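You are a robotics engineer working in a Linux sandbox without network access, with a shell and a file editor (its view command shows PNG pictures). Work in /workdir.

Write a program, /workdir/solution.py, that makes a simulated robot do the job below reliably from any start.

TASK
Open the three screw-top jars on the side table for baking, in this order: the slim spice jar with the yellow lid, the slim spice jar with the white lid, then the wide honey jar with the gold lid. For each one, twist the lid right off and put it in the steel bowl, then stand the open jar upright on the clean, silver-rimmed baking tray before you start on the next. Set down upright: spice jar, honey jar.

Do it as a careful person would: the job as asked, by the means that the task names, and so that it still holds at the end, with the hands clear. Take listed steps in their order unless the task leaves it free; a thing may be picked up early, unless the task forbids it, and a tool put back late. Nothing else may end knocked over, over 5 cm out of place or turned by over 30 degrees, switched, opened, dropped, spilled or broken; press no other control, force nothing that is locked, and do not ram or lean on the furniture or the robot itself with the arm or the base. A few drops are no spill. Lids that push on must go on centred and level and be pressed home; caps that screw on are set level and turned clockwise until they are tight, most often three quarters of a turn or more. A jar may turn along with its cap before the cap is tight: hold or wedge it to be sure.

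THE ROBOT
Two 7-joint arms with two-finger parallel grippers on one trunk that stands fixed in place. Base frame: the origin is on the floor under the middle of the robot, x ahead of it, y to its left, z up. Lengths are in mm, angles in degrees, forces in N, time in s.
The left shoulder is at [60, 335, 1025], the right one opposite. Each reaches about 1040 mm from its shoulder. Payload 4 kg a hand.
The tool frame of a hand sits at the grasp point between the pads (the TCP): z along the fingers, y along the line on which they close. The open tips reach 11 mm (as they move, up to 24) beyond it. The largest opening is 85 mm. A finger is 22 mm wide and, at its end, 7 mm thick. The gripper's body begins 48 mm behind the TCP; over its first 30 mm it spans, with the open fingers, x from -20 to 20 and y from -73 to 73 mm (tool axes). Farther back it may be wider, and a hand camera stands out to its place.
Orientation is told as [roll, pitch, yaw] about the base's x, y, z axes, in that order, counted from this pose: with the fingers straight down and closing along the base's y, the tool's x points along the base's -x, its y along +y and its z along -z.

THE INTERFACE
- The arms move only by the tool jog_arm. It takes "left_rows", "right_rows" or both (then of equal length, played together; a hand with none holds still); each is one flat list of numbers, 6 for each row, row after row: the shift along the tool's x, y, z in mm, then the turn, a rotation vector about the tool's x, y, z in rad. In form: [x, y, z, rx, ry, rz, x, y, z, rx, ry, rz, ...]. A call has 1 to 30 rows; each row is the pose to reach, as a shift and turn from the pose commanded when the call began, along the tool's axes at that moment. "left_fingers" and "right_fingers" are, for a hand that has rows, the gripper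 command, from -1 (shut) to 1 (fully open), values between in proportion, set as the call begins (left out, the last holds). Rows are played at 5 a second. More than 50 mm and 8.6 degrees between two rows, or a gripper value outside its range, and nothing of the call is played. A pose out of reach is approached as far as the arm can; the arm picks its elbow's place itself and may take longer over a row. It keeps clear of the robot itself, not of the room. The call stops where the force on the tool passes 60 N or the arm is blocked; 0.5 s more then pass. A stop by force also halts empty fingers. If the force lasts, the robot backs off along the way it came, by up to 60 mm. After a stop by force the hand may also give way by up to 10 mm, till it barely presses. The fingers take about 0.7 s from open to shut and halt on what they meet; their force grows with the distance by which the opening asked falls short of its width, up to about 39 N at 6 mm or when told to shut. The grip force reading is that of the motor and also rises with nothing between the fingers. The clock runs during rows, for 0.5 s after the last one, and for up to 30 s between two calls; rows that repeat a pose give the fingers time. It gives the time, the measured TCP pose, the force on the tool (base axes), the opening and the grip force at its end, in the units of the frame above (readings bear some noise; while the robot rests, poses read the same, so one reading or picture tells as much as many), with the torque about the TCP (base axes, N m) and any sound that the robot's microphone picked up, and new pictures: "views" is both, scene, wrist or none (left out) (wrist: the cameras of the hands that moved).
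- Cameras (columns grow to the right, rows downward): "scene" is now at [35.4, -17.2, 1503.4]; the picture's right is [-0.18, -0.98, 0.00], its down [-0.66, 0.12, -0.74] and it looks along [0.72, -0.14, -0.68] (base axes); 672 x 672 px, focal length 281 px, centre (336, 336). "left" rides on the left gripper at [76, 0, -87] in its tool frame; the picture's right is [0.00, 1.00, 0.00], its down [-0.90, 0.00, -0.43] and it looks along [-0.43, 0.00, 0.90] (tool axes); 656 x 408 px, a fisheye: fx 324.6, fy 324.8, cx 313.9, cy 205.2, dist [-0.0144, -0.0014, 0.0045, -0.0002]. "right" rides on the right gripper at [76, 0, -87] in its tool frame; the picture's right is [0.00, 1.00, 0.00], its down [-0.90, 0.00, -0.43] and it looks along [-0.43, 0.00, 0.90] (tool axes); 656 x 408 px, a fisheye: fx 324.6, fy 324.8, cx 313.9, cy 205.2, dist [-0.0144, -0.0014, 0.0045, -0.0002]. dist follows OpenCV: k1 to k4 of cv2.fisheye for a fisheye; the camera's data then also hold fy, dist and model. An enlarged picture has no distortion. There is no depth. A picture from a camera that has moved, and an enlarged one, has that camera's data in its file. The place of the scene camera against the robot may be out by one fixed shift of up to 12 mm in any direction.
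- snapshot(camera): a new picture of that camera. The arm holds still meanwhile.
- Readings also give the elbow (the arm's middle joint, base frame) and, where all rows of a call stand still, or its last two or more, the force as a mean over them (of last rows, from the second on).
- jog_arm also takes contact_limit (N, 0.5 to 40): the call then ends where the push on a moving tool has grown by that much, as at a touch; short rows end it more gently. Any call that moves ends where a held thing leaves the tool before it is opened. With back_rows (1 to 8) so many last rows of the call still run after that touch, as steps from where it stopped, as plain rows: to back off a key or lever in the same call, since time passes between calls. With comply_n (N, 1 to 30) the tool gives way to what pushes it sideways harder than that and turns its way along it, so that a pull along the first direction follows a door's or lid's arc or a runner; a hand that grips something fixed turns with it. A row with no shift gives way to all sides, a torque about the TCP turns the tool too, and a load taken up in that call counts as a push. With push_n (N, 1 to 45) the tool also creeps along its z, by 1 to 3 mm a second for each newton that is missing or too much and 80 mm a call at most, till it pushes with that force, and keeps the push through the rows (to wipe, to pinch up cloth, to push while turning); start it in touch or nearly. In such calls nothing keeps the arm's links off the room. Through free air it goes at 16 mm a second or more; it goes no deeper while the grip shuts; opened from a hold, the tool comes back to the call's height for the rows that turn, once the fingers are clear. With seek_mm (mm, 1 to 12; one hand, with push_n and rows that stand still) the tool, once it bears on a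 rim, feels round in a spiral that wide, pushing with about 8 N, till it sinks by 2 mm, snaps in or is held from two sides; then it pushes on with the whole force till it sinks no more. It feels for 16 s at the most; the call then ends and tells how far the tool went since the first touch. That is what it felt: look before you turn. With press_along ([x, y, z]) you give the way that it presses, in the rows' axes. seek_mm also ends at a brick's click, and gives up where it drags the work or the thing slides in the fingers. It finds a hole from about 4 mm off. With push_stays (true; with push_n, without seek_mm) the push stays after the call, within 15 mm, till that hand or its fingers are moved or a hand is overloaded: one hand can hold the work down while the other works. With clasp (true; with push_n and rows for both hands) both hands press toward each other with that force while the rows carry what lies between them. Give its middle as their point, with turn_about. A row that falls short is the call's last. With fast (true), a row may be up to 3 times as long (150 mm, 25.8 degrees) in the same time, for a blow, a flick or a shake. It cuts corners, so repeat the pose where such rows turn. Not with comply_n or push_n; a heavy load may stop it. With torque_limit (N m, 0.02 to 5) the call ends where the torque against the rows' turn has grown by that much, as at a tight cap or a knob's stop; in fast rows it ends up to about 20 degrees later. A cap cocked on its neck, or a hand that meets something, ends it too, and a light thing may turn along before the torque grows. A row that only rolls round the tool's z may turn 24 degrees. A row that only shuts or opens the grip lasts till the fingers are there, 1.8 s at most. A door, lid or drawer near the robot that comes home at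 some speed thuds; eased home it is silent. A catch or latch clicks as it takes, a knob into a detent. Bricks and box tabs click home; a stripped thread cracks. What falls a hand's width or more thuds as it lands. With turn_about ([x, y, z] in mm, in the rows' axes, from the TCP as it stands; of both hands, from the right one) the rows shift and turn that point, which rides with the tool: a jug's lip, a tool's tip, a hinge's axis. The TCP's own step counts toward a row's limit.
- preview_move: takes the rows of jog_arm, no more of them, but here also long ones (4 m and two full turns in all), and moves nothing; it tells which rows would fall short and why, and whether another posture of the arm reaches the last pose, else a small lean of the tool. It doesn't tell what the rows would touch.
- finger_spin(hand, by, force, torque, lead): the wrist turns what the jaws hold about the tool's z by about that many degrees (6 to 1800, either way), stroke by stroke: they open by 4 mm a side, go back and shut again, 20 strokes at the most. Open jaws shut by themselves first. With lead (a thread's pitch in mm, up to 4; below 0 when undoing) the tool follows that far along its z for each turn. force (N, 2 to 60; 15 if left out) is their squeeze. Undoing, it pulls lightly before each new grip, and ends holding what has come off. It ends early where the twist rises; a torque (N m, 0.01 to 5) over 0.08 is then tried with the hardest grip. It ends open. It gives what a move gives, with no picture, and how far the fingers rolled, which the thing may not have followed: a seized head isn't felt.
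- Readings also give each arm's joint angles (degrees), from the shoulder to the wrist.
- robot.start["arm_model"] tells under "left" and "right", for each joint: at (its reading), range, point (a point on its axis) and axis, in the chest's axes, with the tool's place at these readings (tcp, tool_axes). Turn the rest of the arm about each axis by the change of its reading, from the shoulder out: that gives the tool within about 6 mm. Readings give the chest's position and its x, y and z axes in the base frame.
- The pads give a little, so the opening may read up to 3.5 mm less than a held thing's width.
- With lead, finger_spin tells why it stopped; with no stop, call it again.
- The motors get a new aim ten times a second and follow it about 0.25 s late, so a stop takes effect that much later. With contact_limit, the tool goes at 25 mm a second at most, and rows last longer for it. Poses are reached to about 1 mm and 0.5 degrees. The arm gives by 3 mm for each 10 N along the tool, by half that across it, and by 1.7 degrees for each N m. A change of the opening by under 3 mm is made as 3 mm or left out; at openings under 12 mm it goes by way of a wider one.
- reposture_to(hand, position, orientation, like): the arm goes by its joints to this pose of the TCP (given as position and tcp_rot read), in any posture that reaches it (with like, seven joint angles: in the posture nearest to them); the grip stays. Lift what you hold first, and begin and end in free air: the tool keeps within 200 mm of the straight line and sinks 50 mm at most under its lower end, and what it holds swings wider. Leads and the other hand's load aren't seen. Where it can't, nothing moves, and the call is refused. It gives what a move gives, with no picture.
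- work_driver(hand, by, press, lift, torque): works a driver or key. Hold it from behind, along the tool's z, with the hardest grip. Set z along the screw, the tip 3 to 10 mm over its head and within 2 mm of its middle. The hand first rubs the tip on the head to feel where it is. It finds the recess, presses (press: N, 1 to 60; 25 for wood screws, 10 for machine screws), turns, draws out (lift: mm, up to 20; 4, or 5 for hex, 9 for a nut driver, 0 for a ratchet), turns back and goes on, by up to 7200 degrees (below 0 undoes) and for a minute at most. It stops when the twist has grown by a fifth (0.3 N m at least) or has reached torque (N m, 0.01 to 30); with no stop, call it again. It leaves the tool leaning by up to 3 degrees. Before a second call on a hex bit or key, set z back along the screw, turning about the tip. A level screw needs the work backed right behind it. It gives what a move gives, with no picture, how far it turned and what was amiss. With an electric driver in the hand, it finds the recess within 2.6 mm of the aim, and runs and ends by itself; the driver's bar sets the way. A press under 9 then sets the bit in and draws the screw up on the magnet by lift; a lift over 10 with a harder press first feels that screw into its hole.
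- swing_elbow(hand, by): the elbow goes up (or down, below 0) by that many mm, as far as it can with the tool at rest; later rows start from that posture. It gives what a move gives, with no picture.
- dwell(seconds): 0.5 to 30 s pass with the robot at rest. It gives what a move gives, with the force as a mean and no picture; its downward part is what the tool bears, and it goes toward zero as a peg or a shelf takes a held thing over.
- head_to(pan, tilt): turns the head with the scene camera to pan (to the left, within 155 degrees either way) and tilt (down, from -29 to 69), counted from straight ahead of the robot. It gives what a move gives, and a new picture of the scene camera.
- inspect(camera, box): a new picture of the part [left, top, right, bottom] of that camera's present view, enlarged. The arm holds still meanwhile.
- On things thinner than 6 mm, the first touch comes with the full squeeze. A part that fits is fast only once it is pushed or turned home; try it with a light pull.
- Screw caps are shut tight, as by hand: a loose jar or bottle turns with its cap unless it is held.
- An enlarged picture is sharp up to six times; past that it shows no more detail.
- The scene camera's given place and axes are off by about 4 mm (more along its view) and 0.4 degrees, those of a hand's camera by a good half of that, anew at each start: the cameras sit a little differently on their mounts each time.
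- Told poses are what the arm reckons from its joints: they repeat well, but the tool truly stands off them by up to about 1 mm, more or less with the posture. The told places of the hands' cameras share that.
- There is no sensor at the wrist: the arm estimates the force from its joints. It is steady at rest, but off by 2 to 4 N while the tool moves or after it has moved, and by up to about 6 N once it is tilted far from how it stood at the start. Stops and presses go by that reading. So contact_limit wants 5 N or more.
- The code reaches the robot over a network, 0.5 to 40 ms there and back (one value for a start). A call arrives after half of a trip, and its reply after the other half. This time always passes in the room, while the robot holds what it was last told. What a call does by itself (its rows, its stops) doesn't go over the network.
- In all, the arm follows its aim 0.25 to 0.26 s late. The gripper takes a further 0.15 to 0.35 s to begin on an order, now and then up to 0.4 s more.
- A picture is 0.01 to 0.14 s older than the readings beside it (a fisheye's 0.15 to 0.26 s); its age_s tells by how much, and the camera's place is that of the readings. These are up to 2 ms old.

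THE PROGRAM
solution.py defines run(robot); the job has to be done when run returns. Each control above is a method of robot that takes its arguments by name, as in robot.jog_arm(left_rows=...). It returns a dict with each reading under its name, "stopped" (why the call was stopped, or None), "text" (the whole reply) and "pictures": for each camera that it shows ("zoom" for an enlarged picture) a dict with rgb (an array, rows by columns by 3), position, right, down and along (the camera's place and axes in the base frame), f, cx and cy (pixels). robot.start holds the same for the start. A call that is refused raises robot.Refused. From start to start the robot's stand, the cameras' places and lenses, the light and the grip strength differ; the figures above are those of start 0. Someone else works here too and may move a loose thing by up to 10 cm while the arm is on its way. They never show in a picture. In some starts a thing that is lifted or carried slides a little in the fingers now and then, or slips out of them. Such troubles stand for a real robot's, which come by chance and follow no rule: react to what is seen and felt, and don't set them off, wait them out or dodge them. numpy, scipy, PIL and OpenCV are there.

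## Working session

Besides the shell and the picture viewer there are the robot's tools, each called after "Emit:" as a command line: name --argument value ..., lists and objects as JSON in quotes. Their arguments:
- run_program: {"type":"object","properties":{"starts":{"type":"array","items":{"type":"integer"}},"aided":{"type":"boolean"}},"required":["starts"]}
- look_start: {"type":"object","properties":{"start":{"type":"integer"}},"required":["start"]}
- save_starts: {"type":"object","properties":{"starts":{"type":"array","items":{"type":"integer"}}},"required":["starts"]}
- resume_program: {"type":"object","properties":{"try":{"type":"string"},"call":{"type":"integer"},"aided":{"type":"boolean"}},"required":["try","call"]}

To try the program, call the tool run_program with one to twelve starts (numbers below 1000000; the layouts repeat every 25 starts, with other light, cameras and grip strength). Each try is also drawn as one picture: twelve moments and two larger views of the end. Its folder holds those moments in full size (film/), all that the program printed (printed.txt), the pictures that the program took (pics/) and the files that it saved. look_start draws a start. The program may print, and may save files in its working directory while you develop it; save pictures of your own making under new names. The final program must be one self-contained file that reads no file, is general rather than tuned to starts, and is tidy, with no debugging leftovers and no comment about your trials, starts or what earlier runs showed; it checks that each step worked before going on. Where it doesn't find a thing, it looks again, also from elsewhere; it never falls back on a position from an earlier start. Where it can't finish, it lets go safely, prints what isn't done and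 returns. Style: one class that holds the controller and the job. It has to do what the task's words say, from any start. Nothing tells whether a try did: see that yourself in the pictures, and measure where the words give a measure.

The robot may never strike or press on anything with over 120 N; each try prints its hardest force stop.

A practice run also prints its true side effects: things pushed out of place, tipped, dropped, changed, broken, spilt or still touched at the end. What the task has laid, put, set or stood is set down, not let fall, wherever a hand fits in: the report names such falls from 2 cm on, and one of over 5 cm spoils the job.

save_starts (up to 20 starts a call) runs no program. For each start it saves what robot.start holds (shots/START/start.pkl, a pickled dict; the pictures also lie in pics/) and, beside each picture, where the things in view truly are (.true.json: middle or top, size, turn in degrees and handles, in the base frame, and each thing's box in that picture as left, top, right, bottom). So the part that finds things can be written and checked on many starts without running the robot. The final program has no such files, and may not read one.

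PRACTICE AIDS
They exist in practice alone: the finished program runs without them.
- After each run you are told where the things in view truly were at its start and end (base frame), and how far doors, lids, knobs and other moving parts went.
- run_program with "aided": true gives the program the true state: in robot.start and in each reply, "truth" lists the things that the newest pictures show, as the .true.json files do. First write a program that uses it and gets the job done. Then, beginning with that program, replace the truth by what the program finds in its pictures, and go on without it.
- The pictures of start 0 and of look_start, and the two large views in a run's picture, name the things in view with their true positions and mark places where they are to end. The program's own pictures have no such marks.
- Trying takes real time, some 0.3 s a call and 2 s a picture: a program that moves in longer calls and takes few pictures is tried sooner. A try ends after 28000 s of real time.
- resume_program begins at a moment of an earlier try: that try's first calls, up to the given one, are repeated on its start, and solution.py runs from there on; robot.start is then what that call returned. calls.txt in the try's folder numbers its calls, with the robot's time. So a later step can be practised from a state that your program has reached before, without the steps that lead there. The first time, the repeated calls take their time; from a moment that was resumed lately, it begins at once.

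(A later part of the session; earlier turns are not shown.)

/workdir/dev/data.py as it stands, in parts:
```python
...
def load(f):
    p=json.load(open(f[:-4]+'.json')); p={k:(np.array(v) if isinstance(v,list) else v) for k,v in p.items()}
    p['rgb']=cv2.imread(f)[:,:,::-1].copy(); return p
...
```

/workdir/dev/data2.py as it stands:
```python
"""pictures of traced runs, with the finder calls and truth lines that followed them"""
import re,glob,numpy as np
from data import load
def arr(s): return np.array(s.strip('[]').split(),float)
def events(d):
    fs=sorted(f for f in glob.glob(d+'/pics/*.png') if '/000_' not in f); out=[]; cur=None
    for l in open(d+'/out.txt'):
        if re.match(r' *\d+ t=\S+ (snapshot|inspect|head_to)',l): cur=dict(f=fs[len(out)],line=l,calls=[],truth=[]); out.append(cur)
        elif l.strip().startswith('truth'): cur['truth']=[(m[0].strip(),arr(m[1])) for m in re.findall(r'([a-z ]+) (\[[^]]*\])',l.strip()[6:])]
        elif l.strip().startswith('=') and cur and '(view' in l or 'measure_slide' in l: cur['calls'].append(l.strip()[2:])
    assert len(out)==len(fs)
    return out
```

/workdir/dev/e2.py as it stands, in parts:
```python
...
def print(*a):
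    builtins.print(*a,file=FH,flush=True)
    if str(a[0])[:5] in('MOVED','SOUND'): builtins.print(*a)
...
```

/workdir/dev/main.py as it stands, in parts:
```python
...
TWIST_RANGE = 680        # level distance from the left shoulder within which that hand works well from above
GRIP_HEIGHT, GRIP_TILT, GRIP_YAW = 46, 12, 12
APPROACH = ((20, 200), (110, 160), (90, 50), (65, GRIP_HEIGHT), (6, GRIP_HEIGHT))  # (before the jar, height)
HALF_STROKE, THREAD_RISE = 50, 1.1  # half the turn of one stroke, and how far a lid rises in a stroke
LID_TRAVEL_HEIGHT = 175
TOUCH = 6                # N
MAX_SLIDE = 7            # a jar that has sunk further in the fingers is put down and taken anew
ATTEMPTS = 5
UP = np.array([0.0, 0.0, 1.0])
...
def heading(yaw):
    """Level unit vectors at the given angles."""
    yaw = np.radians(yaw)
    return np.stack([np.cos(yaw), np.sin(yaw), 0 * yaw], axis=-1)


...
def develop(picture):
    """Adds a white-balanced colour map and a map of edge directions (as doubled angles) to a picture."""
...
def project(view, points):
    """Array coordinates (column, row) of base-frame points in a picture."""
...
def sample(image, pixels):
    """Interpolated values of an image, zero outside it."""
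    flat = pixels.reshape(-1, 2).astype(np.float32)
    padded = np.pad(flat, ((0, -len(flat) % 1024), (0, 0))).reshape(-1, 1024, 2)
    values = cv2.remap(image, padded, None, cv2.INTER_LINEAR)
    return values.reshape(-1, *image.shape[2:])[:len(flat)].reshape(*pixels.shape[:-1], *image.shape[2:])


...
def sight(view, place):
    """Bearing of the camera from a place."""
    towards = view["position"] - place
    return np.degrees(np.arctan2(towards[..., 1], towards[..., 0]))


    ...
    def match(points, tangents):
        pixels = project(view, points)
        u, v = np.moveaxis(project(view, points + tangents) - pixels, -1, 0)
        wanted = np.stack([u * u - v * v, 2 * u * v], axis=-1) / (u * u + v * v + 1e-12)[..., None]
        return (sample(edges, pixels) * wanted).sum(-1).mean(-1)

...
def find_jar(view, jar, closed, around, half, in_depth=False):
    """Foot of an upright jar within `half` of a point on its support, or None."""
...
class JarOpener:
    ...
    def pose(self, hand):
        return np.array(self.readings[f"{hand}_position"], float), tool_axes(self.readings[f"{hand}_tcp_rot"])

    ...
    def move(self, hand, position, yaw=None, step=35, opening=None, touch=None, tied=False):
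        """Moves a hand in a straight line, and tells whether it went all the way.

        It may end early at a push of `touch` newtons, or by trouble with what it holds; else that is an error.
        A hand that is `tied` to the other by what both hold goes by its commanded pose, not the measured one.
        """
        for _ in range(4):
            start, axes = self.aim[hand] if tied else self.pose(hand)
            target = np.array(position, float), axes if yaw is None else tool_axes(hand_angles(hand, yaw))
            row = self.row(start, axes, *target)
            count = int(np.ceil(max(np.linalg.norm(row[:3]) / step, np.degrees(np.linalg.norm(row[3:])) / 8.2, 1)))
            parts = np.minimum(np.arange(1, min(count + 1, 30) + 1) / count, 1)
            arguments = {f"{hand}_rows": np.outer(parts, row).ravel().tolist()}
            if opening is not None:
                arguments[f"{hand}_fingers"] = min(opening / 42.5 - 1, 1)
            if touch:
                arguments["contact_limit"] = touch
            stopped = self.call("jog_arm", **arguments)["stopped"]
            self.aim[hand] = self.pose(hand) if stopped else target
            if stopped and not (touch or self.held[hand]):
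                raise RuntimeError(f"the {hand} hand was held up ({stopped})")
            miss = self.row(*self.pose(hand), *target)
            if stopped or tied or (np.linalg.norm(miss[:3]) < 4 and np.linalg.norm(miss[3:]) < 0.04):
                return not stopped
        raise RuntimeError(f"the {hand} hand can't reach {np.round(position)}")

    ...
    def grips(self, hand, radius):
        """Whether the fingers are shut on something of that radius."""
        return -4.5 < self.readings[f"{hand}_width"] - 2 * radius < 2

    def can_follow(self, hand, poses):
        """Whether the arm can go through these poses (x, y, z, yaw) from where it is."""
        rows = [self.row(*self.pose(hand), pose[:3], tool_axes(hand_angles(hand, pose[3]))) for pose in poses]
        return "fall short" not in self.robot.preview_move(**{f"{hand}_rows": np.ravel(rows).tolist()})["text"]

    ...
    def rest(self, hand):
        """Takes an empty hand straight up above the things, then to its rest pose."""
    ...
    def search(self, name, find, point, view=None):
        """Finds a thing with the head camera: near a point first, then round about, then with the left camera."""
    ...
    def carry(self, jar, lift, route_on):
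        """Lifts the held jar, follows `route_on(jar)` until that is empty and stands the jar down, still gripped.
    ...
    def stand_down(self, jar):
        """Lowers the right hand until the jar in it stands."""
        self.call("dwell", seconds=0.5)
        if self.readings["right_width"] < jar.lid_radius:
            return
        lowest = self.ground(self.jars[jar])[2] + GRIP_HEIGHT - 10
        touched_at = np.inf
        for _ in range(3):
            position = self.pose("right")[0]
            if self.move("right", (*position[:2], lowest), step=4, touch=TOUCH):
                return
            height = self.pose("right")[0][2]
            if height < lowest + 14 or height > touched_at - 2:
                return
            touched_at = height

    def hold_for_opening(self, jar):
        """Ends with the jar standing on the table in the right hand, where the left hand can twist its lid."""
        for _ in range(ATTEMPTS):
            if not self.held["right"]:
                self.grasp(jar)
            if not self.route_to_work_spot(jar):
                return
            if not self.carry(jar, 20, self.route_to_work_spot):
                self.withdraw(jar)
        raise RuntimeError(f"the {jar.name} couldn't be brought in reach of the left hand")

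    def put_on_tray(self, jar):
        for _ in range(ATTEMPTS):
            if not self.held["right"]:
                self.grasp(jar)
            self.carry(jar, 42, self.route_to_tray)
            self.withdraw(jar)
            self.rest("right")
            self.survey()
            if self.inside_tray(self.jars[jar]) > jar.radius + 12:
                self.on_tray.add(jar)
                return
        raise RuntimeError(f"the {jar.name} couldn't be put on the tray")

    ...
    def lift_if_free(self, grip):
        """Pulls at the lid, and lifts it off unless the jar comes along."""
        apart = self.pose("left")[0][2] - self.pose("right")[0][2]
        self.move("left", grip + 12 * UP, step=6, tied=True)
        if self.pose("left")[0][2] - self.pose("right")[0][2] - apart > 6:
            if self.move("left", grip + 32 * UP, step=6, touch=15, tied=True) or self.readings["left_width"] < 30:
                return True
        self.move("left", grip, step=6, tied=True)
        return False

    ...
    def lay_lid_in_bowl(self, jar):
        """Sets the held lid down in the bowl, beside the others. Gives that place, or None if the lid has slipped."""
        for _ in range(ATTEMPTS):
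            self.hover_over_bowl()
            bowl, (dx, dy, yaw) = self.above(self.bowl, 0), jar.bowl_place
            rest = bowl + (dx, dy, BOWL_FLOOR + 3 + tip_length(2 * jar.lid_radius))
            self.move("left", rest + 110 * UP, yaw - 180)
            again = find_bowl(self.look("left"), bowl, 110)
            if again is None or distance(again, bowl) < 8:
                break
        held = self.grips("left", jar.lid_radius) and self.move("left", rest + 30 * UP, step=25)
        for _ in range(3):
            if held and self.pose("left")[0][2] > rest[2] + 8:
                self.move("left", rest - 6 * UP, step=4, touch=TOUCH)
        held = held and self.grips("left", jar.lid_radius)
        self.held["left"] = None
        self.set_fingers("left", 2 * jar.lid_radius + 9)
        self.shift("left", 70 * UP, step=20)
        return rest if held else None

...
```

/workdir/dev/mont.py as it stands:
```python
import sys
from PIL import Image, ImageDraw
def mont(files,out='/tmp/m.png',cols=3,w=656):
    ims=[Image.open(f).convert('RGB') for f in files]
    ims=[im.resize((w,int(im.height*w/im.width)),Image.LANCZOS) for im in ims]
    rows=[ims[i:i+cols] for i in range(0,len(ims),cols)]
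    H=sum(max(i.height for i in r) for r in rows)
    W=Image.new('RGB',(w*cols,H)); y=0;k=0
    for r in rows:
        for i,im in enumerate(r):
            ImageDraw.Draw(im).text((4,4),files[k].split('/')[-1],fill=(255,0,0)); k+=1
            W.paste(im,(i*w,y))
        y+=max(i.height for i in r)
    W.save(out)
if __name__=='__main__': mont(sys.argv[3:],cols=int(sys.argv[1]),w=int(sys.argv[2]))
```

```bash
cd /workdir; sed -n '1,200p' runs/014_start39/out.txt | grep -v truth | grep -E '^ *(1[0-9]|2[0-9]|3[0-9]|4[0-9]|5[0-9]) ' | cut -c1-200 | head -50; grep -A3 -E '^ *(49|50|51) ' runs/014_start39/calls.txt | cut -c1-400; ls runs/014_start39/ runs/014_start39/film runs/014_start39/pics
```

```text
 10 t=29.8 jog_arm right p=[568.0, 37.2, 732.9] r=[0.4, 77.9, -167.6] F=[0.9, 1.7, -2.4] w=67.2 q=[34, 84, -27, 108, -28, -101, 19]
 11 t=31.3 jog_arm right p=[625.7, 50.0, 733.1] r=[-1.6, 78.1, -169.6] F=[1.6, 0.2, -2.4] w=67.2 q=[31, 83, -26, 100, -25, -91, 22]
 12 t=31.3 snapshot right
 13 t=32.5 jog_arm right p=[623.4, 49.1, 734.8] r=[0.7, 78.0, -167.3] F=[2.8, 1.1, -2.0] w=67.2 q=[31, 83, -26, 101, -25, -91, 22]
 14 t=33.8 jog_arm right p=[623.3, 49.3, 734.8] r=[0.8, 78.0, -167.2] F=[2.5, 1.0, -1.5] w=41.3 q=[31, 83, -26, 101, -25, -91, 22]
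 15 t=37.1 jog_arm left p=[623.3, 50.4, 858.7] r=[-0.2, 0.0, -118.0] F=[1.1, 0.1, 1.2] w=59.1 q=[21, 54, -12, 57, 10, 70, -94]
 16 t=37.1 snapshot left
 17 t=41.3 jog_arm left p=[623.8, 49.1, 858.4] r=[-0.2, 0.0, 142.0] F=[1.6, 0.0, 1.8] w=59.1 q=[14, 57, -33, 57, 28, 73, -4]
 18 t=41.3 snapshot left
 19 t=42.9 jog_arm left p=[619.1, 49.0, 838.0] r=[0.1, 0.2, 141.9] F=[-1.0, -0.5, -0.2] w=0.0 q=[13, 58, -32, 60, 29, 70, -5] R=[623.3, 49.3, 734.8]
 20 t=45.2 jog_arm left p=[619.6, 49.4, 817.6] r=[0.1, 0.1, 141.9] F=[1.3, 0.4, 2.0] w=0.0 q=[13, 59, -32, 61, 29, 67, -5] R=[623.3, 49.2, 734.8] STOP stopped in row 9 (left hand): the force on the to
 21 t=46.1 jog_arm left p=[620.4, 49.3, 829.7] r=[0.1, 0.2, 141.9] F=[1.1, 0.6, -1.0] w=0.0 q=[13, 58, -32, 60, 29, 69, -5] R=[623.3, 49.3, 734.8]
 22 t=47.6 jog_arm left p=[620.4, 49.2, 829.7] r=[0.1, 0.2, 141.9] F=[1.2, 0.7, -1.0] w=58.9 q=[13, 58, -32, 60, 29, 69, -5] R=[623.3, 49.3, 734.8]
 23 t=49.2 jog_arm left p=[619.0, 49.7, 800.7] r=[0.1, 0.2, 141.9] F=[1.0, 1.0, 0.4] w=58.9 q=[13, 60, -31, 62, 29, 65, -5] R=[623.3, 49.3, 734.8]
 24 t=51.0 jog_arm left p=[619.2, 50.1, 801.2] r=[-0.3, -0.1, 142.1] F=[2.2, 1.4, 1.0] w=39.2 q=[14, 60, -31, 61, 29, 66, -5] R=[622.6, 49.3, 735.0]
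 25 t=54.3 jog_arm left p=[620.0, 49.3, 802.4] r=[0.0, 0.0, -117.9] F=[2.6, -0.9, -0.1] w=39.2 q=[23, 56, -8, 62, 8, 62, -93] R=[623.0, 49.7, 735.0]
 26 t=55.6 jog_arm left p=[619.8, 50.2, 802.0] r=[0.0, 0.0, -117.9] F=[2.2, 1.3, 0.0] w=56.7 q=[23, 56, -8, 62, 8, 62, -93] R=[623.7, 48.6, 734.8]
 27 t=58.9 jog_arm left p=[620.1, 50.4, 801.7] r=[-0.3, 0.0, 142.2] F=[0.4, 0.4, 1.5] w=56.7 q=[14, 60, -31, 62, 30, 66, -6] R=[623.3, 49.2, 734.9]
 28 t=60.7 jog_arm left p=[620.2, 50.1, 801.9] r=[-0.4, 0.0, 142.2] F=[1.4, 0.2, 1.0] w=38.9 q=[14, 60, -31, 61, 30, 66, -6] R=[623.3, 49.3, 734.9]
 29 t=64.0 jog_arm left p=[620.2, 49.6, 803.2] r=[-0.2, 0.0, -118.1] F=[0.7, -0.2, -0.1] w=38.9 q=[23, 57, -9, 61, 8, 63, -93] R=[623.3, 49.5, 735.0]
 30 t=65.2 jog_arm left p=[620.3, 50.1, 803.1] r=[-0.2, 0.0, -118.1] F=[0.0, 0.5, 0.5] w=56.7 q=[23, 57, -9, 61, 8, 63, -93] R=[623.4, 49.1, 734.9]
 31 t=68.5 jog_arm left p=[619.6, 50.0, 802.7] r=[-0.3, -0.1, 142.2] F=[0.2, 0.2, 1.7] w=56.7 q=[14, 60, -30, 61, 29, 66, -5] R=[623.4, 49.1, 734.9]
 32 t=70.2 jog_arm left p=[619.8, 50.4, 802.9] r=[-0.3, 0.0, 142.2] F=[0.5, 0.2, 2.1] w=38.9 q=[14, 60, -30, 61, 29, 66, -5] R=[623.3, 49.2, 735.0]
 33 t=73.7 jog_arm left p=[619.9, 49.8, 804.1] r=[-0.1, 0.1, -117.9] F=[1.2, -1.9, -1.0] w=38.9 q=[23, 56, -8, 62, 7, 62, -93] R=[623.2, 49.5, 735.0]
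 34 t=75.0 jog_arm left p=[619.7, 50.5, 816.2] r=[-0.1, 0.1, -117.9] F=[1.6, 0.4, 0.4] w=38.9 q=[23, 56, -8, 61, 7, 64, -93] R=[623.4, 49.0, 734.9]
 35 t=76.5 jog_arm left p=[620.0, 50.5, 836.5] r=[-0.1, 0.1, -117.9] F=[2.3, 0.8, -0.2] w=38.9 q=[22, 54, -9, 60, 8, 66, -93] R=[623.4, 49.1, 734.9]
 36 t=77.4 jog_arm left p=[619.5, 49.9, 864.4] r=[-0.1, 0.1, -117.9] F=[0.0, 0.2, 1.1] w=38.9 q=[23, 53, -9, 58, 8, 70, -93]
 37 t=79.7 jog_arm left p=[603.5, 229.7, 864.8] r=[0.0, 0.0, 179.9] F=[1.8, 0.1, -0.5] w=38.9 q=[-3, 45, -26, 78, 20, 61, -25]
 38 t=79.7 snapshot left
 39 t=81.1 jog_arm left p=[598.7, 218.3, 832.6] r=[0.0, 0.0, 180.0] F=[0.6, -0.1, 0.2] w=38.9 q=[-2, 47, -24, 80, 21, 57, -27] R=[623.3, 49.2, 734.9]
 40 t=81.1 snapshot left
 41 t=83.2 jog_arm left p=[599.6, 218.7, 752.3] r=[0.0, 0.0, 180.0] F=[1.0, 0.8, 0.5] w=38.9 q=[0, 54, -21, 83, 24, 47, -29] R=[623.3, 49.2, 734.9]
 42 t=85.7 jog_arm left p=[600.5, 217.8, 722.3] r=[0.0, 0.0, 180.0] F=[-0.3, 1.7, 1.8] w=38.9 q=[0, 57, -21, 83, 25, 44, -30] R=[623.3, 49.2, 734.9] STOP stopped in row 10 (left hand): the force on th
 43 t=86.8 jog_arm left p=[600.5, 217.9, 722.3] r=[0.0, 0.0, 180.0] F=[-0.2, 1.7, 1.6] w=47.5 q=[0, 57, -21, 83, 25, 44, -30] R=[623.3, 49.2, 734.9]
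 44 t=88.4 jog_arm left p=[600.6, 217.9, 792.1] r=[0.0, 0.1, 180.0] F=[0.3, -0.4, -0.1] w=47.5 q=[-1, 51, -23, 82, 22, 52, -28] R=[623.3, 49.2, 734.9]
 45 t=89.7 jog_arm left p=[600.7, 217.8, 864.7] r=[0.0, 0.1, 180.0] F=[1.8, 0.2, 0.3] w=47.5 q=[-2, 45, -24, 78, 20, 61, -26]
 46 t=90.6 jog_arm left p=[601.1, 230.4, 864.3] r=[0.0, 0.0, 180.0] F=[0.6, 0.4, -0.6] w=47.5 q=[-3, 45, -24, 79, 20, 61, -25]
 47 t=90.6 snapshot left
 48 t=93.2 jog_arm left p=[560.4, 399.4, 1001.4] r=[0.0, 0.0, -180.0] F=[1.1, 1.7, 1.1] w=47.5 q=[-24, 32, -28, 76, 15, 76, -4]
 49 t=93.2 snapshot right
 50 t=95.0 jog_arm right p=[625.6, 50.1, 783.0] r=[-0.4, 78.4, -168.4] F=[3.1, 0.5, 0.4] w=33.2 q=[30, 77, -27, 105, -27, -90, 23]
 51 t=95.9 jog_arm right p=[625.3, 49.8, 783.2] r=[-1.2, 78.9, -169.3] F=[5.4, 1.2, 6.8] w=33.2 q=[31, 77, -27, 105, -27, -91, 23]
 52 t=96.8 jog_arm right p=[625.4, 49.8, 783.1] r=[-1.1, 78.7, -169.0] F=[5.9, 2.0, 15.4] w=33.5 q=[30, 77, -27, 105, -27, -90, 23]
 53 t=97.7 jog_arm right p=[625.4, 50.3, 783.0] r=[0.6, 78.4, -167.7] F=[6.8, 0.7, 22.1] w=33.5 q=[31, 77, -27, 105, -28, -90, 24]
 54 t=99.0 jog_arm left p=[559.9, 399.0, 1001.5] r=[0.0, 0.1, 180.0] F=[1.1, 0.8, 1.0] w=61.6 q=[-24, 32, -28, 76, 15, 76, -4]
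 55 t=99.9 jog_arm left p=[559.6, 400.4, 999.5] r=[0.0, 0.0, 180.0] F=[1.1, 0.4, 0.2] w=61.6 q=[-24, 32, -28, 76, 15, 76, -4]
 56 t=101.0 dwell 
 57 t=102.0 jog_arm right p=[625.7, 50.3, 784.5] r=[1.0, 78.1, -167.2] F=[1.6, 0.2, -1.3] w=33.2 q=[30, 76, -27, 105, -28, -90, 24] STOP stopped in row 3 (right hand): the force on the tool changed by
 58 t=103.1 jog_arm right p=[625.9, 50.4, 784.5] r=[0.9, 78.0, -167.3] F=[0.9, 1.0, -2.5] w=33.2 q=[30, 76, -27, 105, -28, -90, 24] STOP stopped in row 3 (right hand): the force on the tool changed by
 59 t=104.2 jog_arm right p=[625.1, 50.3, 784.2] r=[0.9, 77.9, -167.3] F=[2.0, 0.9, -3.3] w=66.7 q=[30, 76, -27, 105, -28, -90, 24]
49 93.2 s jog_arm
50 93.2 s snapshot
51 95.0 s jog_arm
52 95.9 s jog_arm
53 96.8 s jog_arm
54 97.7 s jog_arm
runs/014_start39/:
calls.txt
film
film.png
out.txt
pics
printed.txt
solution.py

runs/014_start39/film:
00_0s.png
01_15s.png
02_16s.png
03_27s.png
04_41s.png
05_48s.png
06_61s.png
07_68s.png
08_80s.png
09_93s.png
10_99s.png
11_111s.png

runs/014_start39/pics:
000_left.json
000_left.png
000_right.json
000_right.png
000_scene.json
000_scene.png
005_scene.json
005_scene.png
006_zoom.json
006_zoom.png
011_right.json
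011_right.png
014_right.json
014_right.png
017_right.json
017_right.png
022_left.json
022_left.png
025_left.json
025_left.png
051_left.json
051_left.png
053_left.json
053_left.png
061_left.json
061_left.png
064_right.json
064_right.png
```

View /workdir/runs/014_start39/film.png

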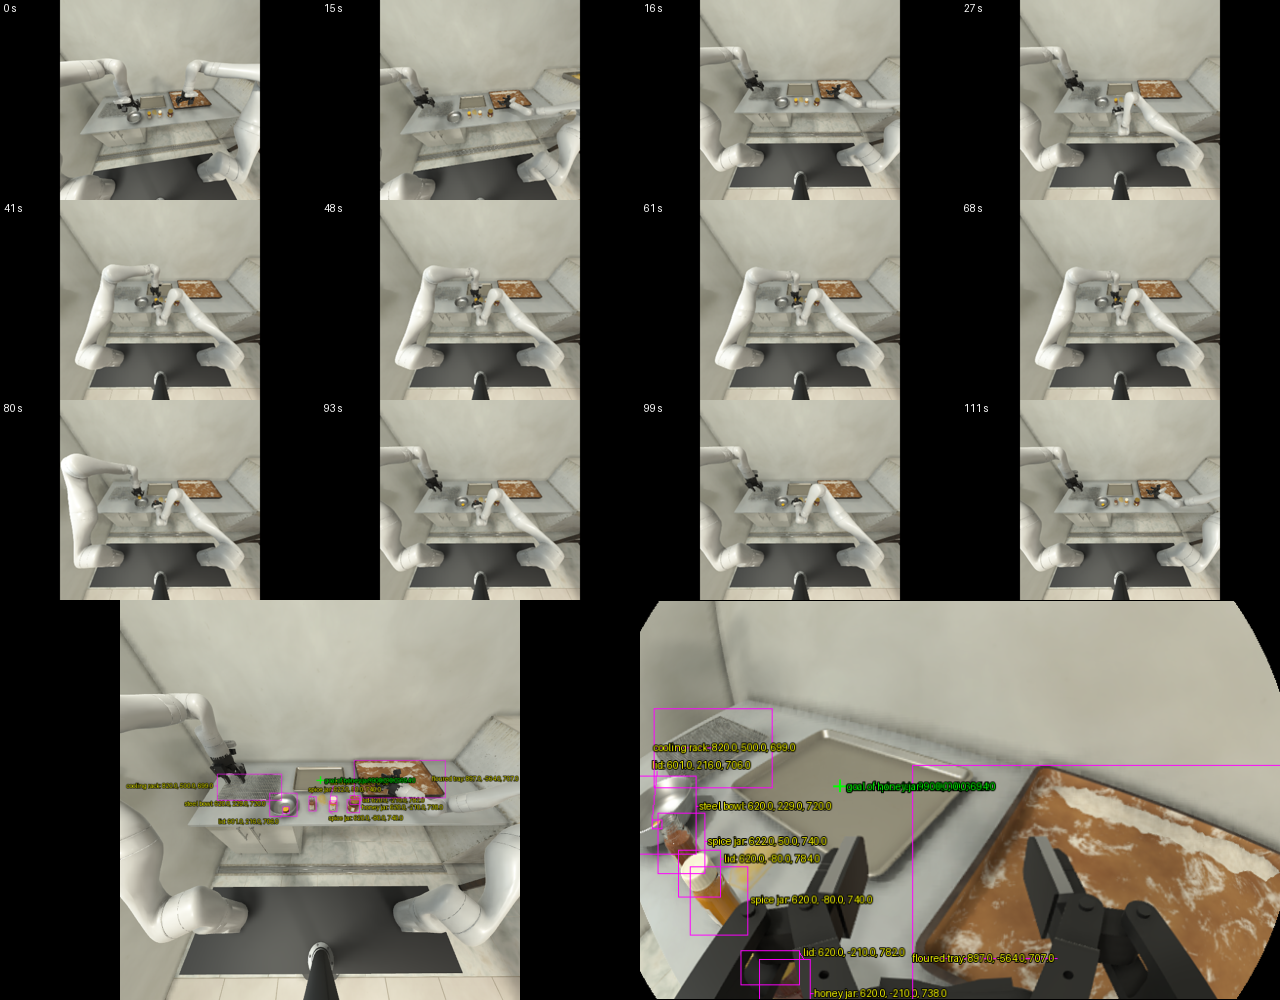

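```bash
cd /workdir; cat > solution.py <<'E'
import numpy as np
from scipy.spatial.transform import Rotation
def run(robot):
    s=robot.start
    A=Rotation.from_euler("xyz", s['right_tcp_rot'], degrees=True).as_matrix()@np.diag([-1.,1,-1])
    print(s['right_position'],s['right_tcp_rot'])
    row=np.r_[A.T@[0,0,42],0,0,0]
    r=robot.jog_arm(right_rows=np.outer(np.minimum(np.arange(1,7)/5,1),row).ravel().tolist(),views='both')
    print(r['text'][:1500])
    print([ (o['name'],o.get('centre'),o.get('tilt')) for o in r['truth']])
    r=robot.dwell(seconds=1); print(r['right_position'],r['right_contact_force'],r['right_width'])
E
```

```text
(no output)
```

Emit:
resume_program --try "014_start39" --call 50 --aided true

```text
start 39: the program ran to its end; ended at 96 s after 2 calls; force stops 0; side effects: spice jar is still touched; picture: runs/015_start39/film.png
truly, at the start (base frame, mm): spice jar middle [620.0, 50.0, 740.0], turned 180.0 degrees; baking tray top [900.0, 0.0, 694.0], turned -90.0 degrees; spice jar middle [620.0, -80.0, 740.0], turned 180.0 degrees; honey jar middle [620.0, -210.0, 738.0], turned 180.0 degrees; lid middle [620.0, -210.0, 782.0], turned 180.0 degrees; lid middle [620.0, -80.0, 784.0], turned 180.0 degrees; lid middle [620.0, 50.0, 784.0], turned 180.0 degrees; steel bowl middle [620.0, 230.0, 720.0], turned 180.0 degrees
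truly, at the end (base frame, mm): spice jar middle [613.0, 48.0, 742.0], turned 175.0 degrees; baking tray top [900.0, 0.0, 694.0], turned -90.0 degrees; spice jar middle [620.0, -80.0, 740.0], turned 180.0 degrees; honey jar middle [620.0, -210.0, 738.0], turned 180.0 degrees; lid middle [620.0, -80.0, 784.0], turned 180.0 degrees; lid middle [601.0, 216.0, 706.0], turned 57.0 degrees; steel bowl middle [620.0, 229.0, 720.0], turned -180.0 degrees; lid middle [620.0, -210.0, 782.0], turned 180.0 degrees; baking tray middle [900.0, 0.0, 699.0], turned -90.0 degrees; cooling rack middle [820.0, 500.0, 699.0], turned -92.0 degrees
truly, parts that move: right low cupboard door turns from 0 (shut) to 108 (open) degrees: 0 at the start, 0 to 0 on the way, 0 at the end
[623.3, 49.2, 734.7] [0.6, 78.0, -167.4]
time_s: 95.0
left_position: [560.5, 399.2, 1001.0]
left_tcp_rot: [0.0, 0.0, 180.0]
left_contact_force: [1.1, 1.4, 1.0]
left_torque: [-0.38, -0.04, -0.09]
left_width: 47.5
left_finger_force: 0.0
left_joint angles: [-24.3, 31.6, -28.0, 75.9, 14.7, 76.0, -3.7]
left_elbow: [256.0, 425.0, 1384.8]
right_position: [625.8, 50.3, 783.1]
right_tcp_rot: [-0.4, 78.4, -168.4]
right_contact_force: [3.1, 0.5, 0.4]
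right_torque: [0.46, -0.98, -0.02]
right_width: 33.2
right_finger_force: 36.6
right_joint angles: [30.4, 76.7, -26.9, 104.8, -27.4, -90.1, 23.4]
right_elbow: [416.0, -127.9, 1124.0]
right joints allow a turn about the tool's z of: [270.0, -290.0]
chest position: [-0.1, -0.0, 1024.8]
chest axes: [[1.0, 0.0, 0.0001], [0.0, 1.0, 0.0], [-0.0001, 0.0, 1.0]]
head pan, tilt: [0.0, 49.9]
[('spice jar', [613.0, 48.0, 742.0], 20), ('baking tray', None, None), ('spice jar', [620.0, -80.0, 740.0], 0), ('honey jar', [620.0, -210.0, 738.0], 0), ('lid', [620.0, -80.0, 784.0], 0), ('lid', [601.0, 216.0, 706.0], 0), ('steel bowl', [620.0, 229.0, 720.0], 0), ('lid', [620.0, -210.0, 782.0], 0), ('baking tray', [900.0, 0.0, 699.0], 0), ('cooling rack', [820.0, 500.0, 699.0], 0)]
[626.0, 50.3, 783.4] [3.1, 0.4, 1.0] 33.5
```

```bash
cd /workdir; ls runs/015_start39/pics runs/015_start39/film; python3 dev/mont.py 2 656 runs/014_start39/pics/064_right.png $(ls runs/015_start39/pics/*right.png | tail -1)
```

```text
runs/015_start39/film:
00_0s.png
01_8s.png
02_21s.png
03_27s.png
04_41s.png
05_48s.png
06_61s.png
07_68s.png
08_80s.png
09_86s.png
10_95s.png
11_96s.png

runs/015_start39/pics:
065_right.json
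065_right.png
066_right.json
066_right.png
066_scene.json
066_scene.png
```

View /tmp/m.png

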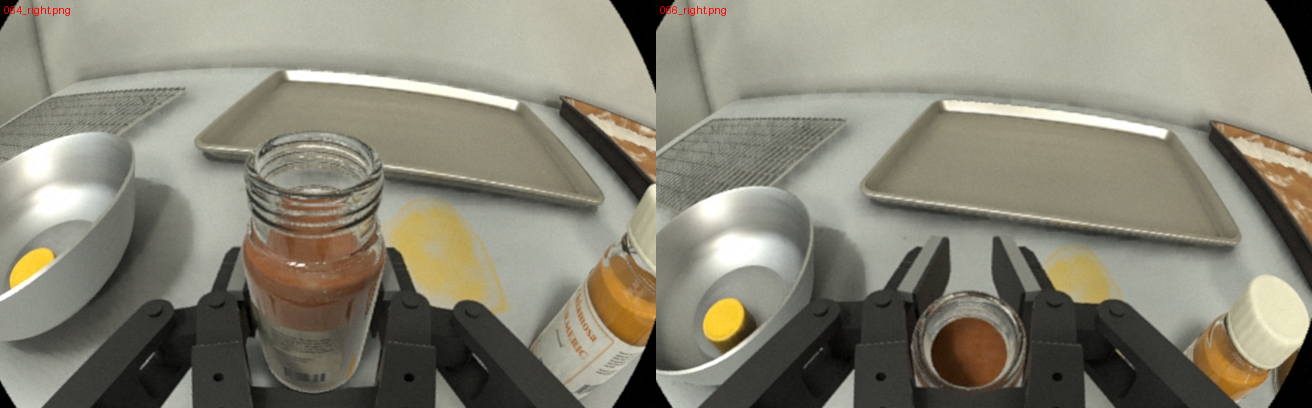

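```bash
cd /workdir; cat > dev/legs.py <<'E'
import re,sys,glob
n=0
for d in sys.argv[1:]:
    cur=None
    for l in open(d+'/out.txt'):
        if l.startswith('>> carry'): cur=[l.strip()[3:]]
        m=re.search(r'= measure_slide\((\w+).*-> (\S+)',l)
        if m and cur is not None: cur.append(float(m[2]))
        if l.startswith('>> stand_down') and cur:
            n+=1
            if max(map(abs,cur[1:]),default=0)>2: print(d[-11:],cur)
            cur=None
print(n,'carries')
E
python3 dev/legs.py runs/009* runs/010* runs/011* runs/014*; grep -h -i slide runs/008*/out.txt runs/007*/out.txt 2>/dev/null | head -5; grep -A14 '>> carry(honey, 42' runs/014_start24/out.txt | cut -c1-170
```

```text
010_start10 ['carry(yellow, 42, fn)', inf]
010_start10 ['carry(yellow, 42, fn)', 1.0, 0.0, 5.0]
/010_start6 ['carry(yellow, 42, fn)', 11.0]
/010_start6 ['carry(honey, 20, fn)', 1.0, 10.0]
011_start25 ['carry(white, 42, fn)', -1.0, 4.0, 5.0]
011_start27 ['carry(yellow, 42, fn)', 6.0, 8.0]
011_start27 ['carry(yellow, 42, fn)', 5.0, 6.0]
011_start27 ['carry(honey, 42, fn)', 0.0, 9.0]
011_start29 ['carry(white, 42, fn)', 0.0, 0.0, 5.0]
011_start30 ['carry(honey, 42, fn)', 3.0, 2.0, 1.0]
014_start20 ['carry(honey, 42, fn)', 1.0, 6.0, 7.0]
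014_start25 ['carry(yellow, 42, fn)', 0.0, 8.0]
014_start25 ['carry(white, 42, fn)', -1.0, 5.0, 5.0]
014_start37 ['carry(white, 20, fn)', 20.0]
014_start37 ['carry(honey, 20, fn)', -1.0, 24.0]
014_start38 ['carry(yellow, 42, fn)', 0.0, 5.0, 5.0]
135 carries
>> carry(honey, 42, fn)
185 t=297.4 snapshot right
       truth spice jar [872.  94. 744.] 0; baking tray [900.   0. 694.] ; spice jar [872.  -2. 744.] 0; honey jar [585. -61. 738.] 0; lid [596. 217. 706.] 0; lid [640. 21
186 t=299.2 jog_arm right p=[587.4, -60.0, 777.6] r=[0.7, 78.0, -167.6] F=[3.1, 2.4, -9.0] w=67.6 q=[44, 74, 2, 124, -30, -92, -10]
187 t=299.2 snapshot right
       truth spice jar [872.  94. 744.] 0; baking tray [900.   0. 694.] ; spice jar [872.  -2. 744.] 0; honey jar [584. -61. 780.] 0; lid [596. 217. 706.] 0; lid [640. 21
     = measure_slide(honey, view, [583.9 -60.7 689.5], view, [583.8 -60.9 731.8]) -> 1.0 0.0s
188 t=299.2 inspect scene
       truth spice jar [872.  94. 744.] 0; baking tray [900.   0. 694.] ; spice jar [872.  -2. 744.] 0; honey jar [584. -61. 780.] 0; lid [596. 217. 706.] 0; lid [640. 21
     = find_tray(view, [899.5  -6.5 689.5], 140) -> [899.5  -6.5  -0.2] 0.4s
     = can_follow(right, [[ 587.4  -60.   777.6   12. ] [ 730.7  -88.2  777.6   12. ] [ 874.  -116.4  777.6   12. ]]) -> True 0.0s
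     = choose_path(right, arr(3000, 3, 4), arr(3000,), put the honey jar on the tray, opening=90.0, ignore=honey, load=35.0) -> [[ 587.4  -60.   777.6   12. ] [ 730.7  -8
189 t=302.0 jog_arm right p=[707.8, -83.4, 777.4] r=[0.2, 77.8, -167.7] F=[2.4, 2.5, -7.4] w=67.6 q=[34, 72, 9, 109, -17, -76, -8]
190 t=302.0 snapshot right
       truth spice jar [872.  94. 744.] 0; baking tray [900.   0. 694.] ; spice jar [872.  -2. 744.] 0; honey jar [704. -84. 780.] 0; baking tray [900.   0. 699.] 0; lid 
```

```bash
cd /workdir; python3 - <<'E'
import sys; sys.path.insert(0,'dev')
from data2 import *
from main import *
import cv2
tiles=[]
for d,key in (('runs/014_start24','yellow'),('runs/014_start24','honey')):
    ev=events(d)
    # picture taken 65mm before the jar isn't there; use the stage-2 picture (90 before, 50 high)
    for e in ev:
        if any(c.startswith(f'find_jar(view, {key}, True') and ', 40, in_depth' in c for c in e['calls']):
            v=develop(load(e['f'])); name='honey jar' if key=='honey' else 'spice jar'
            at=arr(re.search(r'-> (\[.*\])',[c for c in e['calls'] if ', 40, in_depth' in c][0])[1])
            side=heading(sight(v,at)+90)
            g=np.stack(np.meshgrid(np.arange(-50,50,0.2),np.arange(110,-10,-0.2)),-1)
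            P=at+g[...,:1]*side+g[...,1:]*UP
            im=sample(v['rgb'],project(v,P)).copy()
            for h in range(0,110,10):
                y=int((110-h)/0.2); cv2.line(im,(0,y),(30,y),(255,0,0),1); cv2.putText(im,str(h),(32,y+4),0,0.4,(255,0,0))
            tiles.append(im); break
cv2.imwrite('/tmp/m.png',np.hstack(tiles)[...,::-1])
E
```

```text
(no output)
```

View /tmp/m.png

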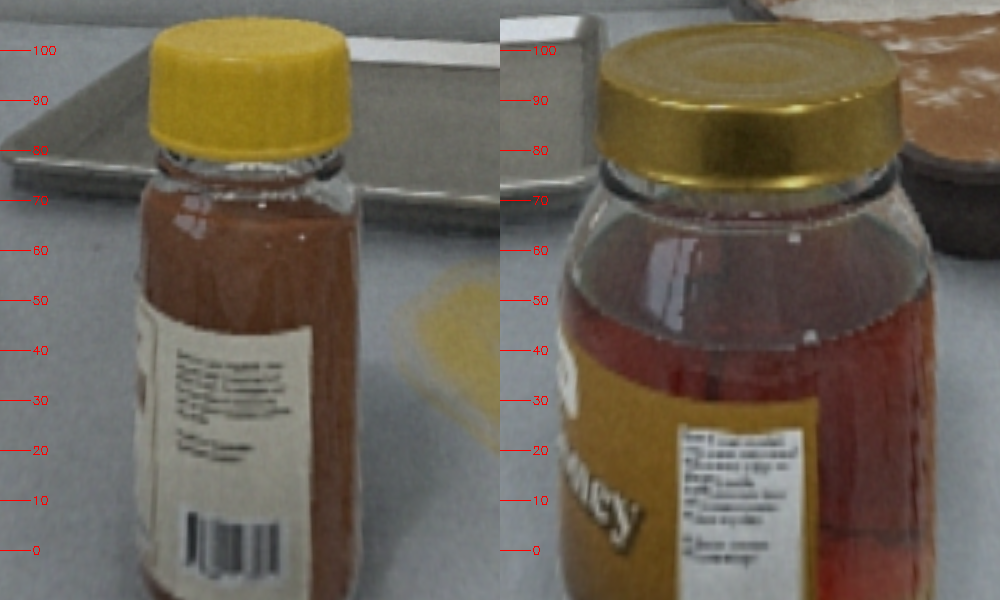

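```bash
cd /workdir; cat > dev/ctx.py <<'E'
import sys,re
d,a,b=sys.argv[1],int(sys.argv[2]),int(sys.argv[3]); on=False
for l in open(d+'/out.txt'):
    m=re.match(r' *(\d+) t=',l)
    if m: on=a<=int(m[1])<=b
    if not on or 'can_follow' in l or 'way_is' in l: continue
    if l.strip().startswith('truth'): print('        T:',' '.join(x.strip() for x in l.strip()[6:].split(';') if 'jar' in x or (len(sys.argv)>4 and 'lid' in x))); continue
    print(re.sub(r' q=\[[^]]*\]','',l.rstrip()).replace('jog_arm ','')[:170])
E
python3 dev/ctx.py runs/014_start37 75 81; echo; python3 dev/ctx.py runs/014_start37 160 170; echo; grep -n -B8 -A8 'measure_slide.*inf' runs/010_start10/out.txt | cut -c1-200
```

```text
 75 t=126.5 snapshot right
        T: spice jar [937. 103. 744.] 0 spice jar [670. -78. 740.] 0 honey jar [ 670. -210.  738.] 0
 76 t=128.2 right p=[670.8, -77.9, 756.4] r=[-0.8, 78.1, -168.5] F=[-0.2, -0.5, -4.4] w=41.7
 77 t=128.2 snapshot right
        T: spice jar [937. 103. 744.] 0 spice jar [671. -78. 740.] 2 honey jar [ 670. -210.  738.] 0
     = measure_slide(white, view, [671.2 -77.4 689.7], view, [671.8 -77.6 711.4]) -> 20.0 0.0s
>> stand_down(white)
 78 t=129.3 dwell
 79 t=130.4 right p=[670.8, -77.5, 756.0] r=[-0.4, 78.2, -168.1] F=[0.0, -1.3, -3.3] w=41.7 STOP stopped in row 3 (right hand): the force on the tool changed by as much a
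 80 t=131.5 right p=[670.8, -77.4, 756.0] r=[-0.6, 78.2, -168.3] F=[0.7, -0.7, -3.8] w=41.7 STOP stopped in row 3 (right hand): the force on the tool changed by as much a
     = carry(white, 20, fn) -> False 0.2s
>> withdraw(white)
 81 t=132.6 right p=[670.6, -77.5, 755.6] r=[-0.6, 78.2, -168.3] F=[0.6, -0.5, -4.6] w=66.9

160 t=245.9 right p=[673.0, -207.5, 734.7] r=[-1.0, 78.0, -169.2] F=[-0.5, -1.3, -4.4] w=68.0
     = choose_path(right, arr(775, 3, 4), arr(775,), bring the honey jar in reach, opening=90.0, ignore=honey, load=35.0) -> [[ 673.  -207.5  734.7   12. ] [ 660.4  -87.4
>> carry(honey, 20, fn)
161 t=245.9 snapshot right
        T: spice jar [937. 103. 744.] 0 spice jar [953.   7. 744.] 0 honey jar [ 670. -208.  738.] 0
162 t=247.2 right p=[672.1, -207.1, 755.5] r=[1.3, 77.8, -166.9] F=[-1.1, 0.2, -10.2] w=68.0
163 t=247.2 snapshot right
        T: spice jar [937. 103. 744.] 0 spice jar [953.   7. 744.] 0 honey jar [ 669. -208.  759.] 1
     = measure_slide(honey, view, [ 673.3 -207.2  689.3], view, [ 672.4 -207.2  710.1]) -> -1.0 0.0s
     = choose_path(right, arr(800, 3, 4), arr(800,), bring the honey jar in reach, opening=90.0, ignore=honey, load=35.0) -> [[ 672.1 -207.1  755.5   12. ] [ 659.7  -87.2
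164 t=250.1 right p=[647.1, 31.8, 756.8] r=[0.0, 78.2, -167.8] F=[0.1, -4.4, -1.8] w=67.2
165 t=250.1 snapshot right
        T: spice jar [937. 103. 744.] 0 spice jar [953.   7. 744.] 0 honey jar [642.  30. 738.] 1
     = measure_slide(honey, view, [ 673.3 -207.2  689.3], view, [647.6  31.9 711.4]) -> 24.0 0.0s
>> stand_down(honey)
166 t=251.2 dwell
167 t=252.2 right p=[647.5, 32.5, 756.8] r=[-0.2, 78.2, -167.9] F=[0.5, -2.6, -3.6] w=67.2 STOP stopped in row 3 (right hand): the force on the tool changed by as much as
168 t=253.3 right p=[647.4, 32.2, 756.7] r=[-1.5, 78.4, -169.2] F=[-0.3, -2.4, -3.8] w=67.2 STOP stopped in row 3 (right hand): the force on the tool changed by as much a
     = carry(honey, 20, fn) -> False 0.4s
>> withdraw(honey)
169 t=254.4 right p=[647.3, 32.2, 756.5] r=[-1.5, 78.4, -169.1] F=[-0.7, -1.1, -4.5] w=85.1
170 t=255.9 right p=[578.6, 18.2, 777.2] r=[-1.5, 78.4, -169.2] F=[0.3, -0.1, -4.7] w=85.1

98- 50 t=93.0 jog_arm left p=[558.8, 399.6, 1000.3] r=[-0.3, 0.4, -179.8] F=[1.7, -0.2, -0.2] w=47.7 q=[-25, 31, -29, 77, 15, 75, -4]
99->> put_on_tray(yellow)
100->> carry(yellow, 42, fn)
101- 51 t=93.0 snapshot right
102-       truth spice jar [621.  97. 740.] 0; baking tray [900.  50. 694.] ; spice jar [620. -30. 740.] 0; honey jar [ 620. -160.  738.] 0; lid [620. -30. 784.] 0; lid [596. 265. 706.] 0; steel bowl 
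103- 52 t=94.8 jog_arm right p=[622.1, 96.9, 778.2] r=[0.8, 77.7, -167.2] F=[-0.1, -1.7, -4.2] w=41.2 q=[33, 79, -32, 98, -30, -88, 30]
104- 53 t=94.8 snapshot right
105-       truth spice jar [624.  97. 757.] 5; baking tray [900.  50. 694.] ; spice jar [620. -30. 740.] 0; honey jar [ 620. -160.  738.] 0; lid [620. -30. 784.] 0; lid [596. 265. 706.] 0; steel bowl 
106:     = measure_slide(yellow, view, [622.7  97.  689.3], view, [622.3  96.9 731. ]) -> inf 0.0s
107->> stand_down(yellow)
108- 54 t=95.9 dwell 
109- 55 t=97.7 jog_arm right p=[622.9, 97.1, 762.4] r=[1.0, 77.7, -167.1] F=[0.1, -2.5, -1.3] w=41.2 q=[33, 81, -31, 96, -29, -88, 29] STOP stopped in row 7 (right hand): the force on the tool changed
110- 56 t=98.8 jog_arm right p=[622.8, 97.1, 762.4] r=[0.9, 77.7, -167.1] F=[0.2, -2.3, -1.3] w=41.2 q=[33, 81, -31, 96, -29, -88, 29] STOP stopped in row 3 (right hand): the force on the tool changed
111-     = carry(yellow, 42, fn) -> False 0.2s
112->> withdraw(yellow)
113- 57 t=99.9 jog_arm right p=[622.8, 97.1, 762.3] r=[1.0, 77.7, -167.1] F=[0.5, -2.0, -2.0] w=67.6 q=[33, 81, -31, 96, -29, -88, 29]
114- 58 t=101.4 jog_arm right p=[553.7, 82.2, 782.3] r=[0.9, 77.7, -167.1] F=[-0.8, -2.6, -2.5] w=67.6 q=[36, 79, -34, 108, -34, -99, 25]
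```

```bash
cd /workdir; python3 - <<'E'
import re,glob,numpy as np
n=0;rep=[]
for d in sorted(glob.glob('runs/011*')+glob.glob('runs/014*')):
    prev=None
    for l in open(d+'/out.txt'):
        m=re.match(r' *(\d+) t=(\S+) jog_arm (\w+) p=(\[.*?\]) r=(\[.*?\]) .* w=(\S+)',l)
        if m:
            p=np.array(eval(m[4]));w=float(m[6]);n+=1
            if prev and prev[0]==m[3] and 'STOP' not in l and abs(w-prev[2])<2 and np.linalg.norm(p-prev[1])<9 and float(m[2])-prev[3]<1.3: rep.append((d[-7:],m[1],m[3],w,(p-prev[1]).round(1)))
            prev=(m[3],p,w,float(m[2]))
        elif re.match(r' *\d+ t=',l): prev=None
print(n,len(rep)); [print(r) for r in rep[:40]]
E
```

```text
3800 189
('start19', '30', 'left', 38.8, array([-0.3,  0.9,  2.2]))
('start19', '31', 'left', 38.8, array([ 0. , -1. , -2.1]))
('start19', '36', 'left', 38.8, array([-0.3, -0.2,  5.1]))
('start19', '125', 'left', 38.8, array([0.7, 0.5, 1.6]))
('start19', '126', 'left', 38.8, array([-0.2, -0.8, -1.6]))
('start19', '131', 'left', 38.8, array([-0.2,  0.2,  4.5]))
('start19', '194', 'left', 59.2, array([0.3, 0.2, 2.1]))
('start19', '195', 'left', 59.2, array([ 0. , -0.3, -2.4]))
('start19', '200', 'left', 58.8, array([-0.2,  0.4,  1.7]))
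('start19', '201', 'left', 58.8, array([-0.2, -0.1, -1.9]))
('start19', '206', 'left', 59.2, array([0.5, 0. , 5.3]))
('start20', '44', 'left', 38.9, array([0. , 0.4, 1.4]))
('start20', '45', 'left', 38.9, array([ 0.2, -0.3, -1.5]))
('start20', '50', 'left', 38.9, array([ 0.3, -0.1,  2.8]))
('start20', '51', 'left', 38.9, array([ 0.1, -0.3, -2.9]))
('start20', '56', 'left', 38.9, array([-0.3, -0.1,  4.4]))
('start20', '166', 'left', 38.9, array([0.1, 1.2, 2. ]))
('start20', '167', 'left', 38.9, array([ 0.1, -1.3, -2. ]))
('start20', '172', 'left', 39.2, array([-0.5,  0. ,  3.8]))
('start20', '263', 'left', 59.2, array([-0.5,  0.3,  1.2]))
('start20', '264', 'left', 59.2, array([ 0.1, -0.5, -1.2]))
('start20', '267', 'left', 74.0, array([-1. ,  5. ,  1.3]))
('start20', '270', 'left', 58.9, array([0.3, 0.4, 1.1]))
('start20', '271', 'left', 58.9, array([-0.3, -0.4, -0.9]))
('start20', '274', 'left', 74.3, array([1.3, 4.3, 0.7]))
('start20', '277', 'left', 59.2, array([-0.2, -0.5,  2.7]))
('start20', '278', 'left', 59.2, array([ 0.2,  0.2, -2.8]))
('start20', '281', 'left', 74.0, array([1.5, 5. , 1. ]))
('start20', '284', 'left', 58.9, array([-0.7, -0.5,  3.8]))
('start21', '30', 'left', 38.8, array([-0.3,  0.8,  2.9]))
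('start21', '31', 'left', 38.8, array([ 0.3, -1. , -3.1]))
('start21', '36', 'left', 38.8, array([0.1, 0.2, 2.9]))
('start21', '37', 'left', 38.8, array([-0.3, -0.2, -2.7]))
('start21', '42', 'left', 38.4, array([0.2, 0.1, 5.3]))
('start21', '131', 'left', 38.8, array([0.3, 0.5, 1.1]))
('start21', '132', 'left', 38.8, array([-0.1, -0.9, -1. ]))
('start21', '137', 'left', 38.8, array([-0.2,  0.1,  4.8]))
('start21', '200', 'left', 58.7, array([0.2, 0.9, 2.3]))
('start21', '201', 'left', 58.7, array([-0.3, -0.8, -2.4]))
('start21', '206', 'left', 59.7, array([0.1, 0.6, 2.2]))
```

```bash
cd /workdir; python3 - <<'E'
import re,glob,numpy as np
n=0;rep=[]
for d in sorted(glob.glob('runs/011*')+glob.glob('runs/014*')):
    prev=None
    for l in open(d+'/out.txt'):
        m=re.match(r' *(\d+) t=(\S+) jog_arm (\w+) p=(\[.*?\]) r=(\[.*?\]) .* w=(\S+)',l)
        if m:
            p=np.array(eval(m[4]));w=float(m[6]);n+=1
            if prev and prev[0]==m[3] and 'STOP' not in l and abs(w-prev[2])<2 and np.linalg.norm(p-prev[1])<9 and float(m[2])-prev[3]<1.3 and (d[5:8]=='014' or m[3]=='right'): rep.append((d[-11:],m[1],m[3],w,p,(p-prev[1]).round(1)))
            prev=(m[3],p,w,float(m[2]))
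        elif re.match(r' *\d+ t=',l): prev=None
print(n,len(rep)); [print(*r) for r in rep[:40]]
E
```

```text
3800 4
014_start39 51 right 33.2 [625.3  49.8 783.2] [-0.3 -0.3  0.2]
014_start39 52 right 33.5 [625.4  49.8 783.1] [ 0.1  0.  -0.1]
014_start39 53 right 33.5 [625.4  50.3 783. ] [ 0.   0.5 -0.1]
014_start39 55 left 61.6 [559.6 400.4 999.5] [-0.3  1.4 -2. ]
```

```bash
cd /workdir; cp dev/main.py dev/main_014.py; python3 - <<'E'
p='dev/main.py'; s=open(p).read()
def rep(a,b):
    global s
    assert s.count(a)==1,(s.count(a),a); s=s.replace(a,b)
rep("GRIP_HEIGHT, GRIP_TILT, GRIP_YAW = 46, 12, 12","GRIP_HEIGHT, GRIP_TILT, GRIP_YAW = 42, 12, 12")
rep("LID_TRAVEL_HEIGHT = 175\n","LIFT_ON_TABLE, LIFT_OVER_RIM = 18, 33  # so low that a jar that slides down stands with the pads still on its wall\nLID_TRAVEL_HEIGHT = 175\n")
rep("MAX_SLIDE = 7 ","MAX_SLIDE = 6 ")
rep("self.carry(jar, 20, self.route_to_work_spot)","self.carry(jar, LIFT_ON_TABLE, self.route_to_work_spot)")
rep("self.carry(jar, 42, self.route_to_tray)","self.carry(jar, LIFT_OVER_RIM, self.route_to_tray)")
rep("""            if stopped or tied or (np.linalg.norm(miss[:3]) < 4 and np.linalg.norm(miss[3:]) < 0.04):
                return not stopped
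""","""            arrived = tied or (np.linalg.norm(miss[:3]) < 4 and np.linalg.norm(miss[3:]) < 0.04)
            if stopped or arrived or (self.held[hand] and parts[-1] == 1):
                return arrived and not stopped
""")
rep("""    def can_follow(self""","""    def is_empty(self, hand):
        return self.readings[f"{hand}_width"] < 8

    def can_follow(self""")
rep("""        if self.readings["right_width"] < jar.lid_radius:
""","""        if self.is_empty("right"):
""")
rep("""or self.readings["left_width"] < 30:""","""or self.is_empty("left"):""")
rep("""        held = self.grips("left", jar.lid_radius) and self.move("left", rest + 30 * UP, step=25)
        for _ in range(3):
            if held and self.pose("left")[0][2] > rest[2] + 8:
                self.move("left", rest - 6 * UP, step=4, touch=TOUCH)
        held = held and self.grips("left", jar.lid_radius)
""","""        if self.grips("left", jar.lid_radius):
            self.move("left", rest + 30 * UP, step=25)
        for _ in range(3):
            if not self.is_empty("left") and self.pose("left")[0][2] > rest[2] + 8:
                self.move("left", rest - 6 * UP, step=4, touch=TOUCH)
        held = not self.is_empty("left")
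""")
open(p,'w').write(s)
E
cat dev/main.py dev/trace.py > solution.py
```

```text
(no output)
```

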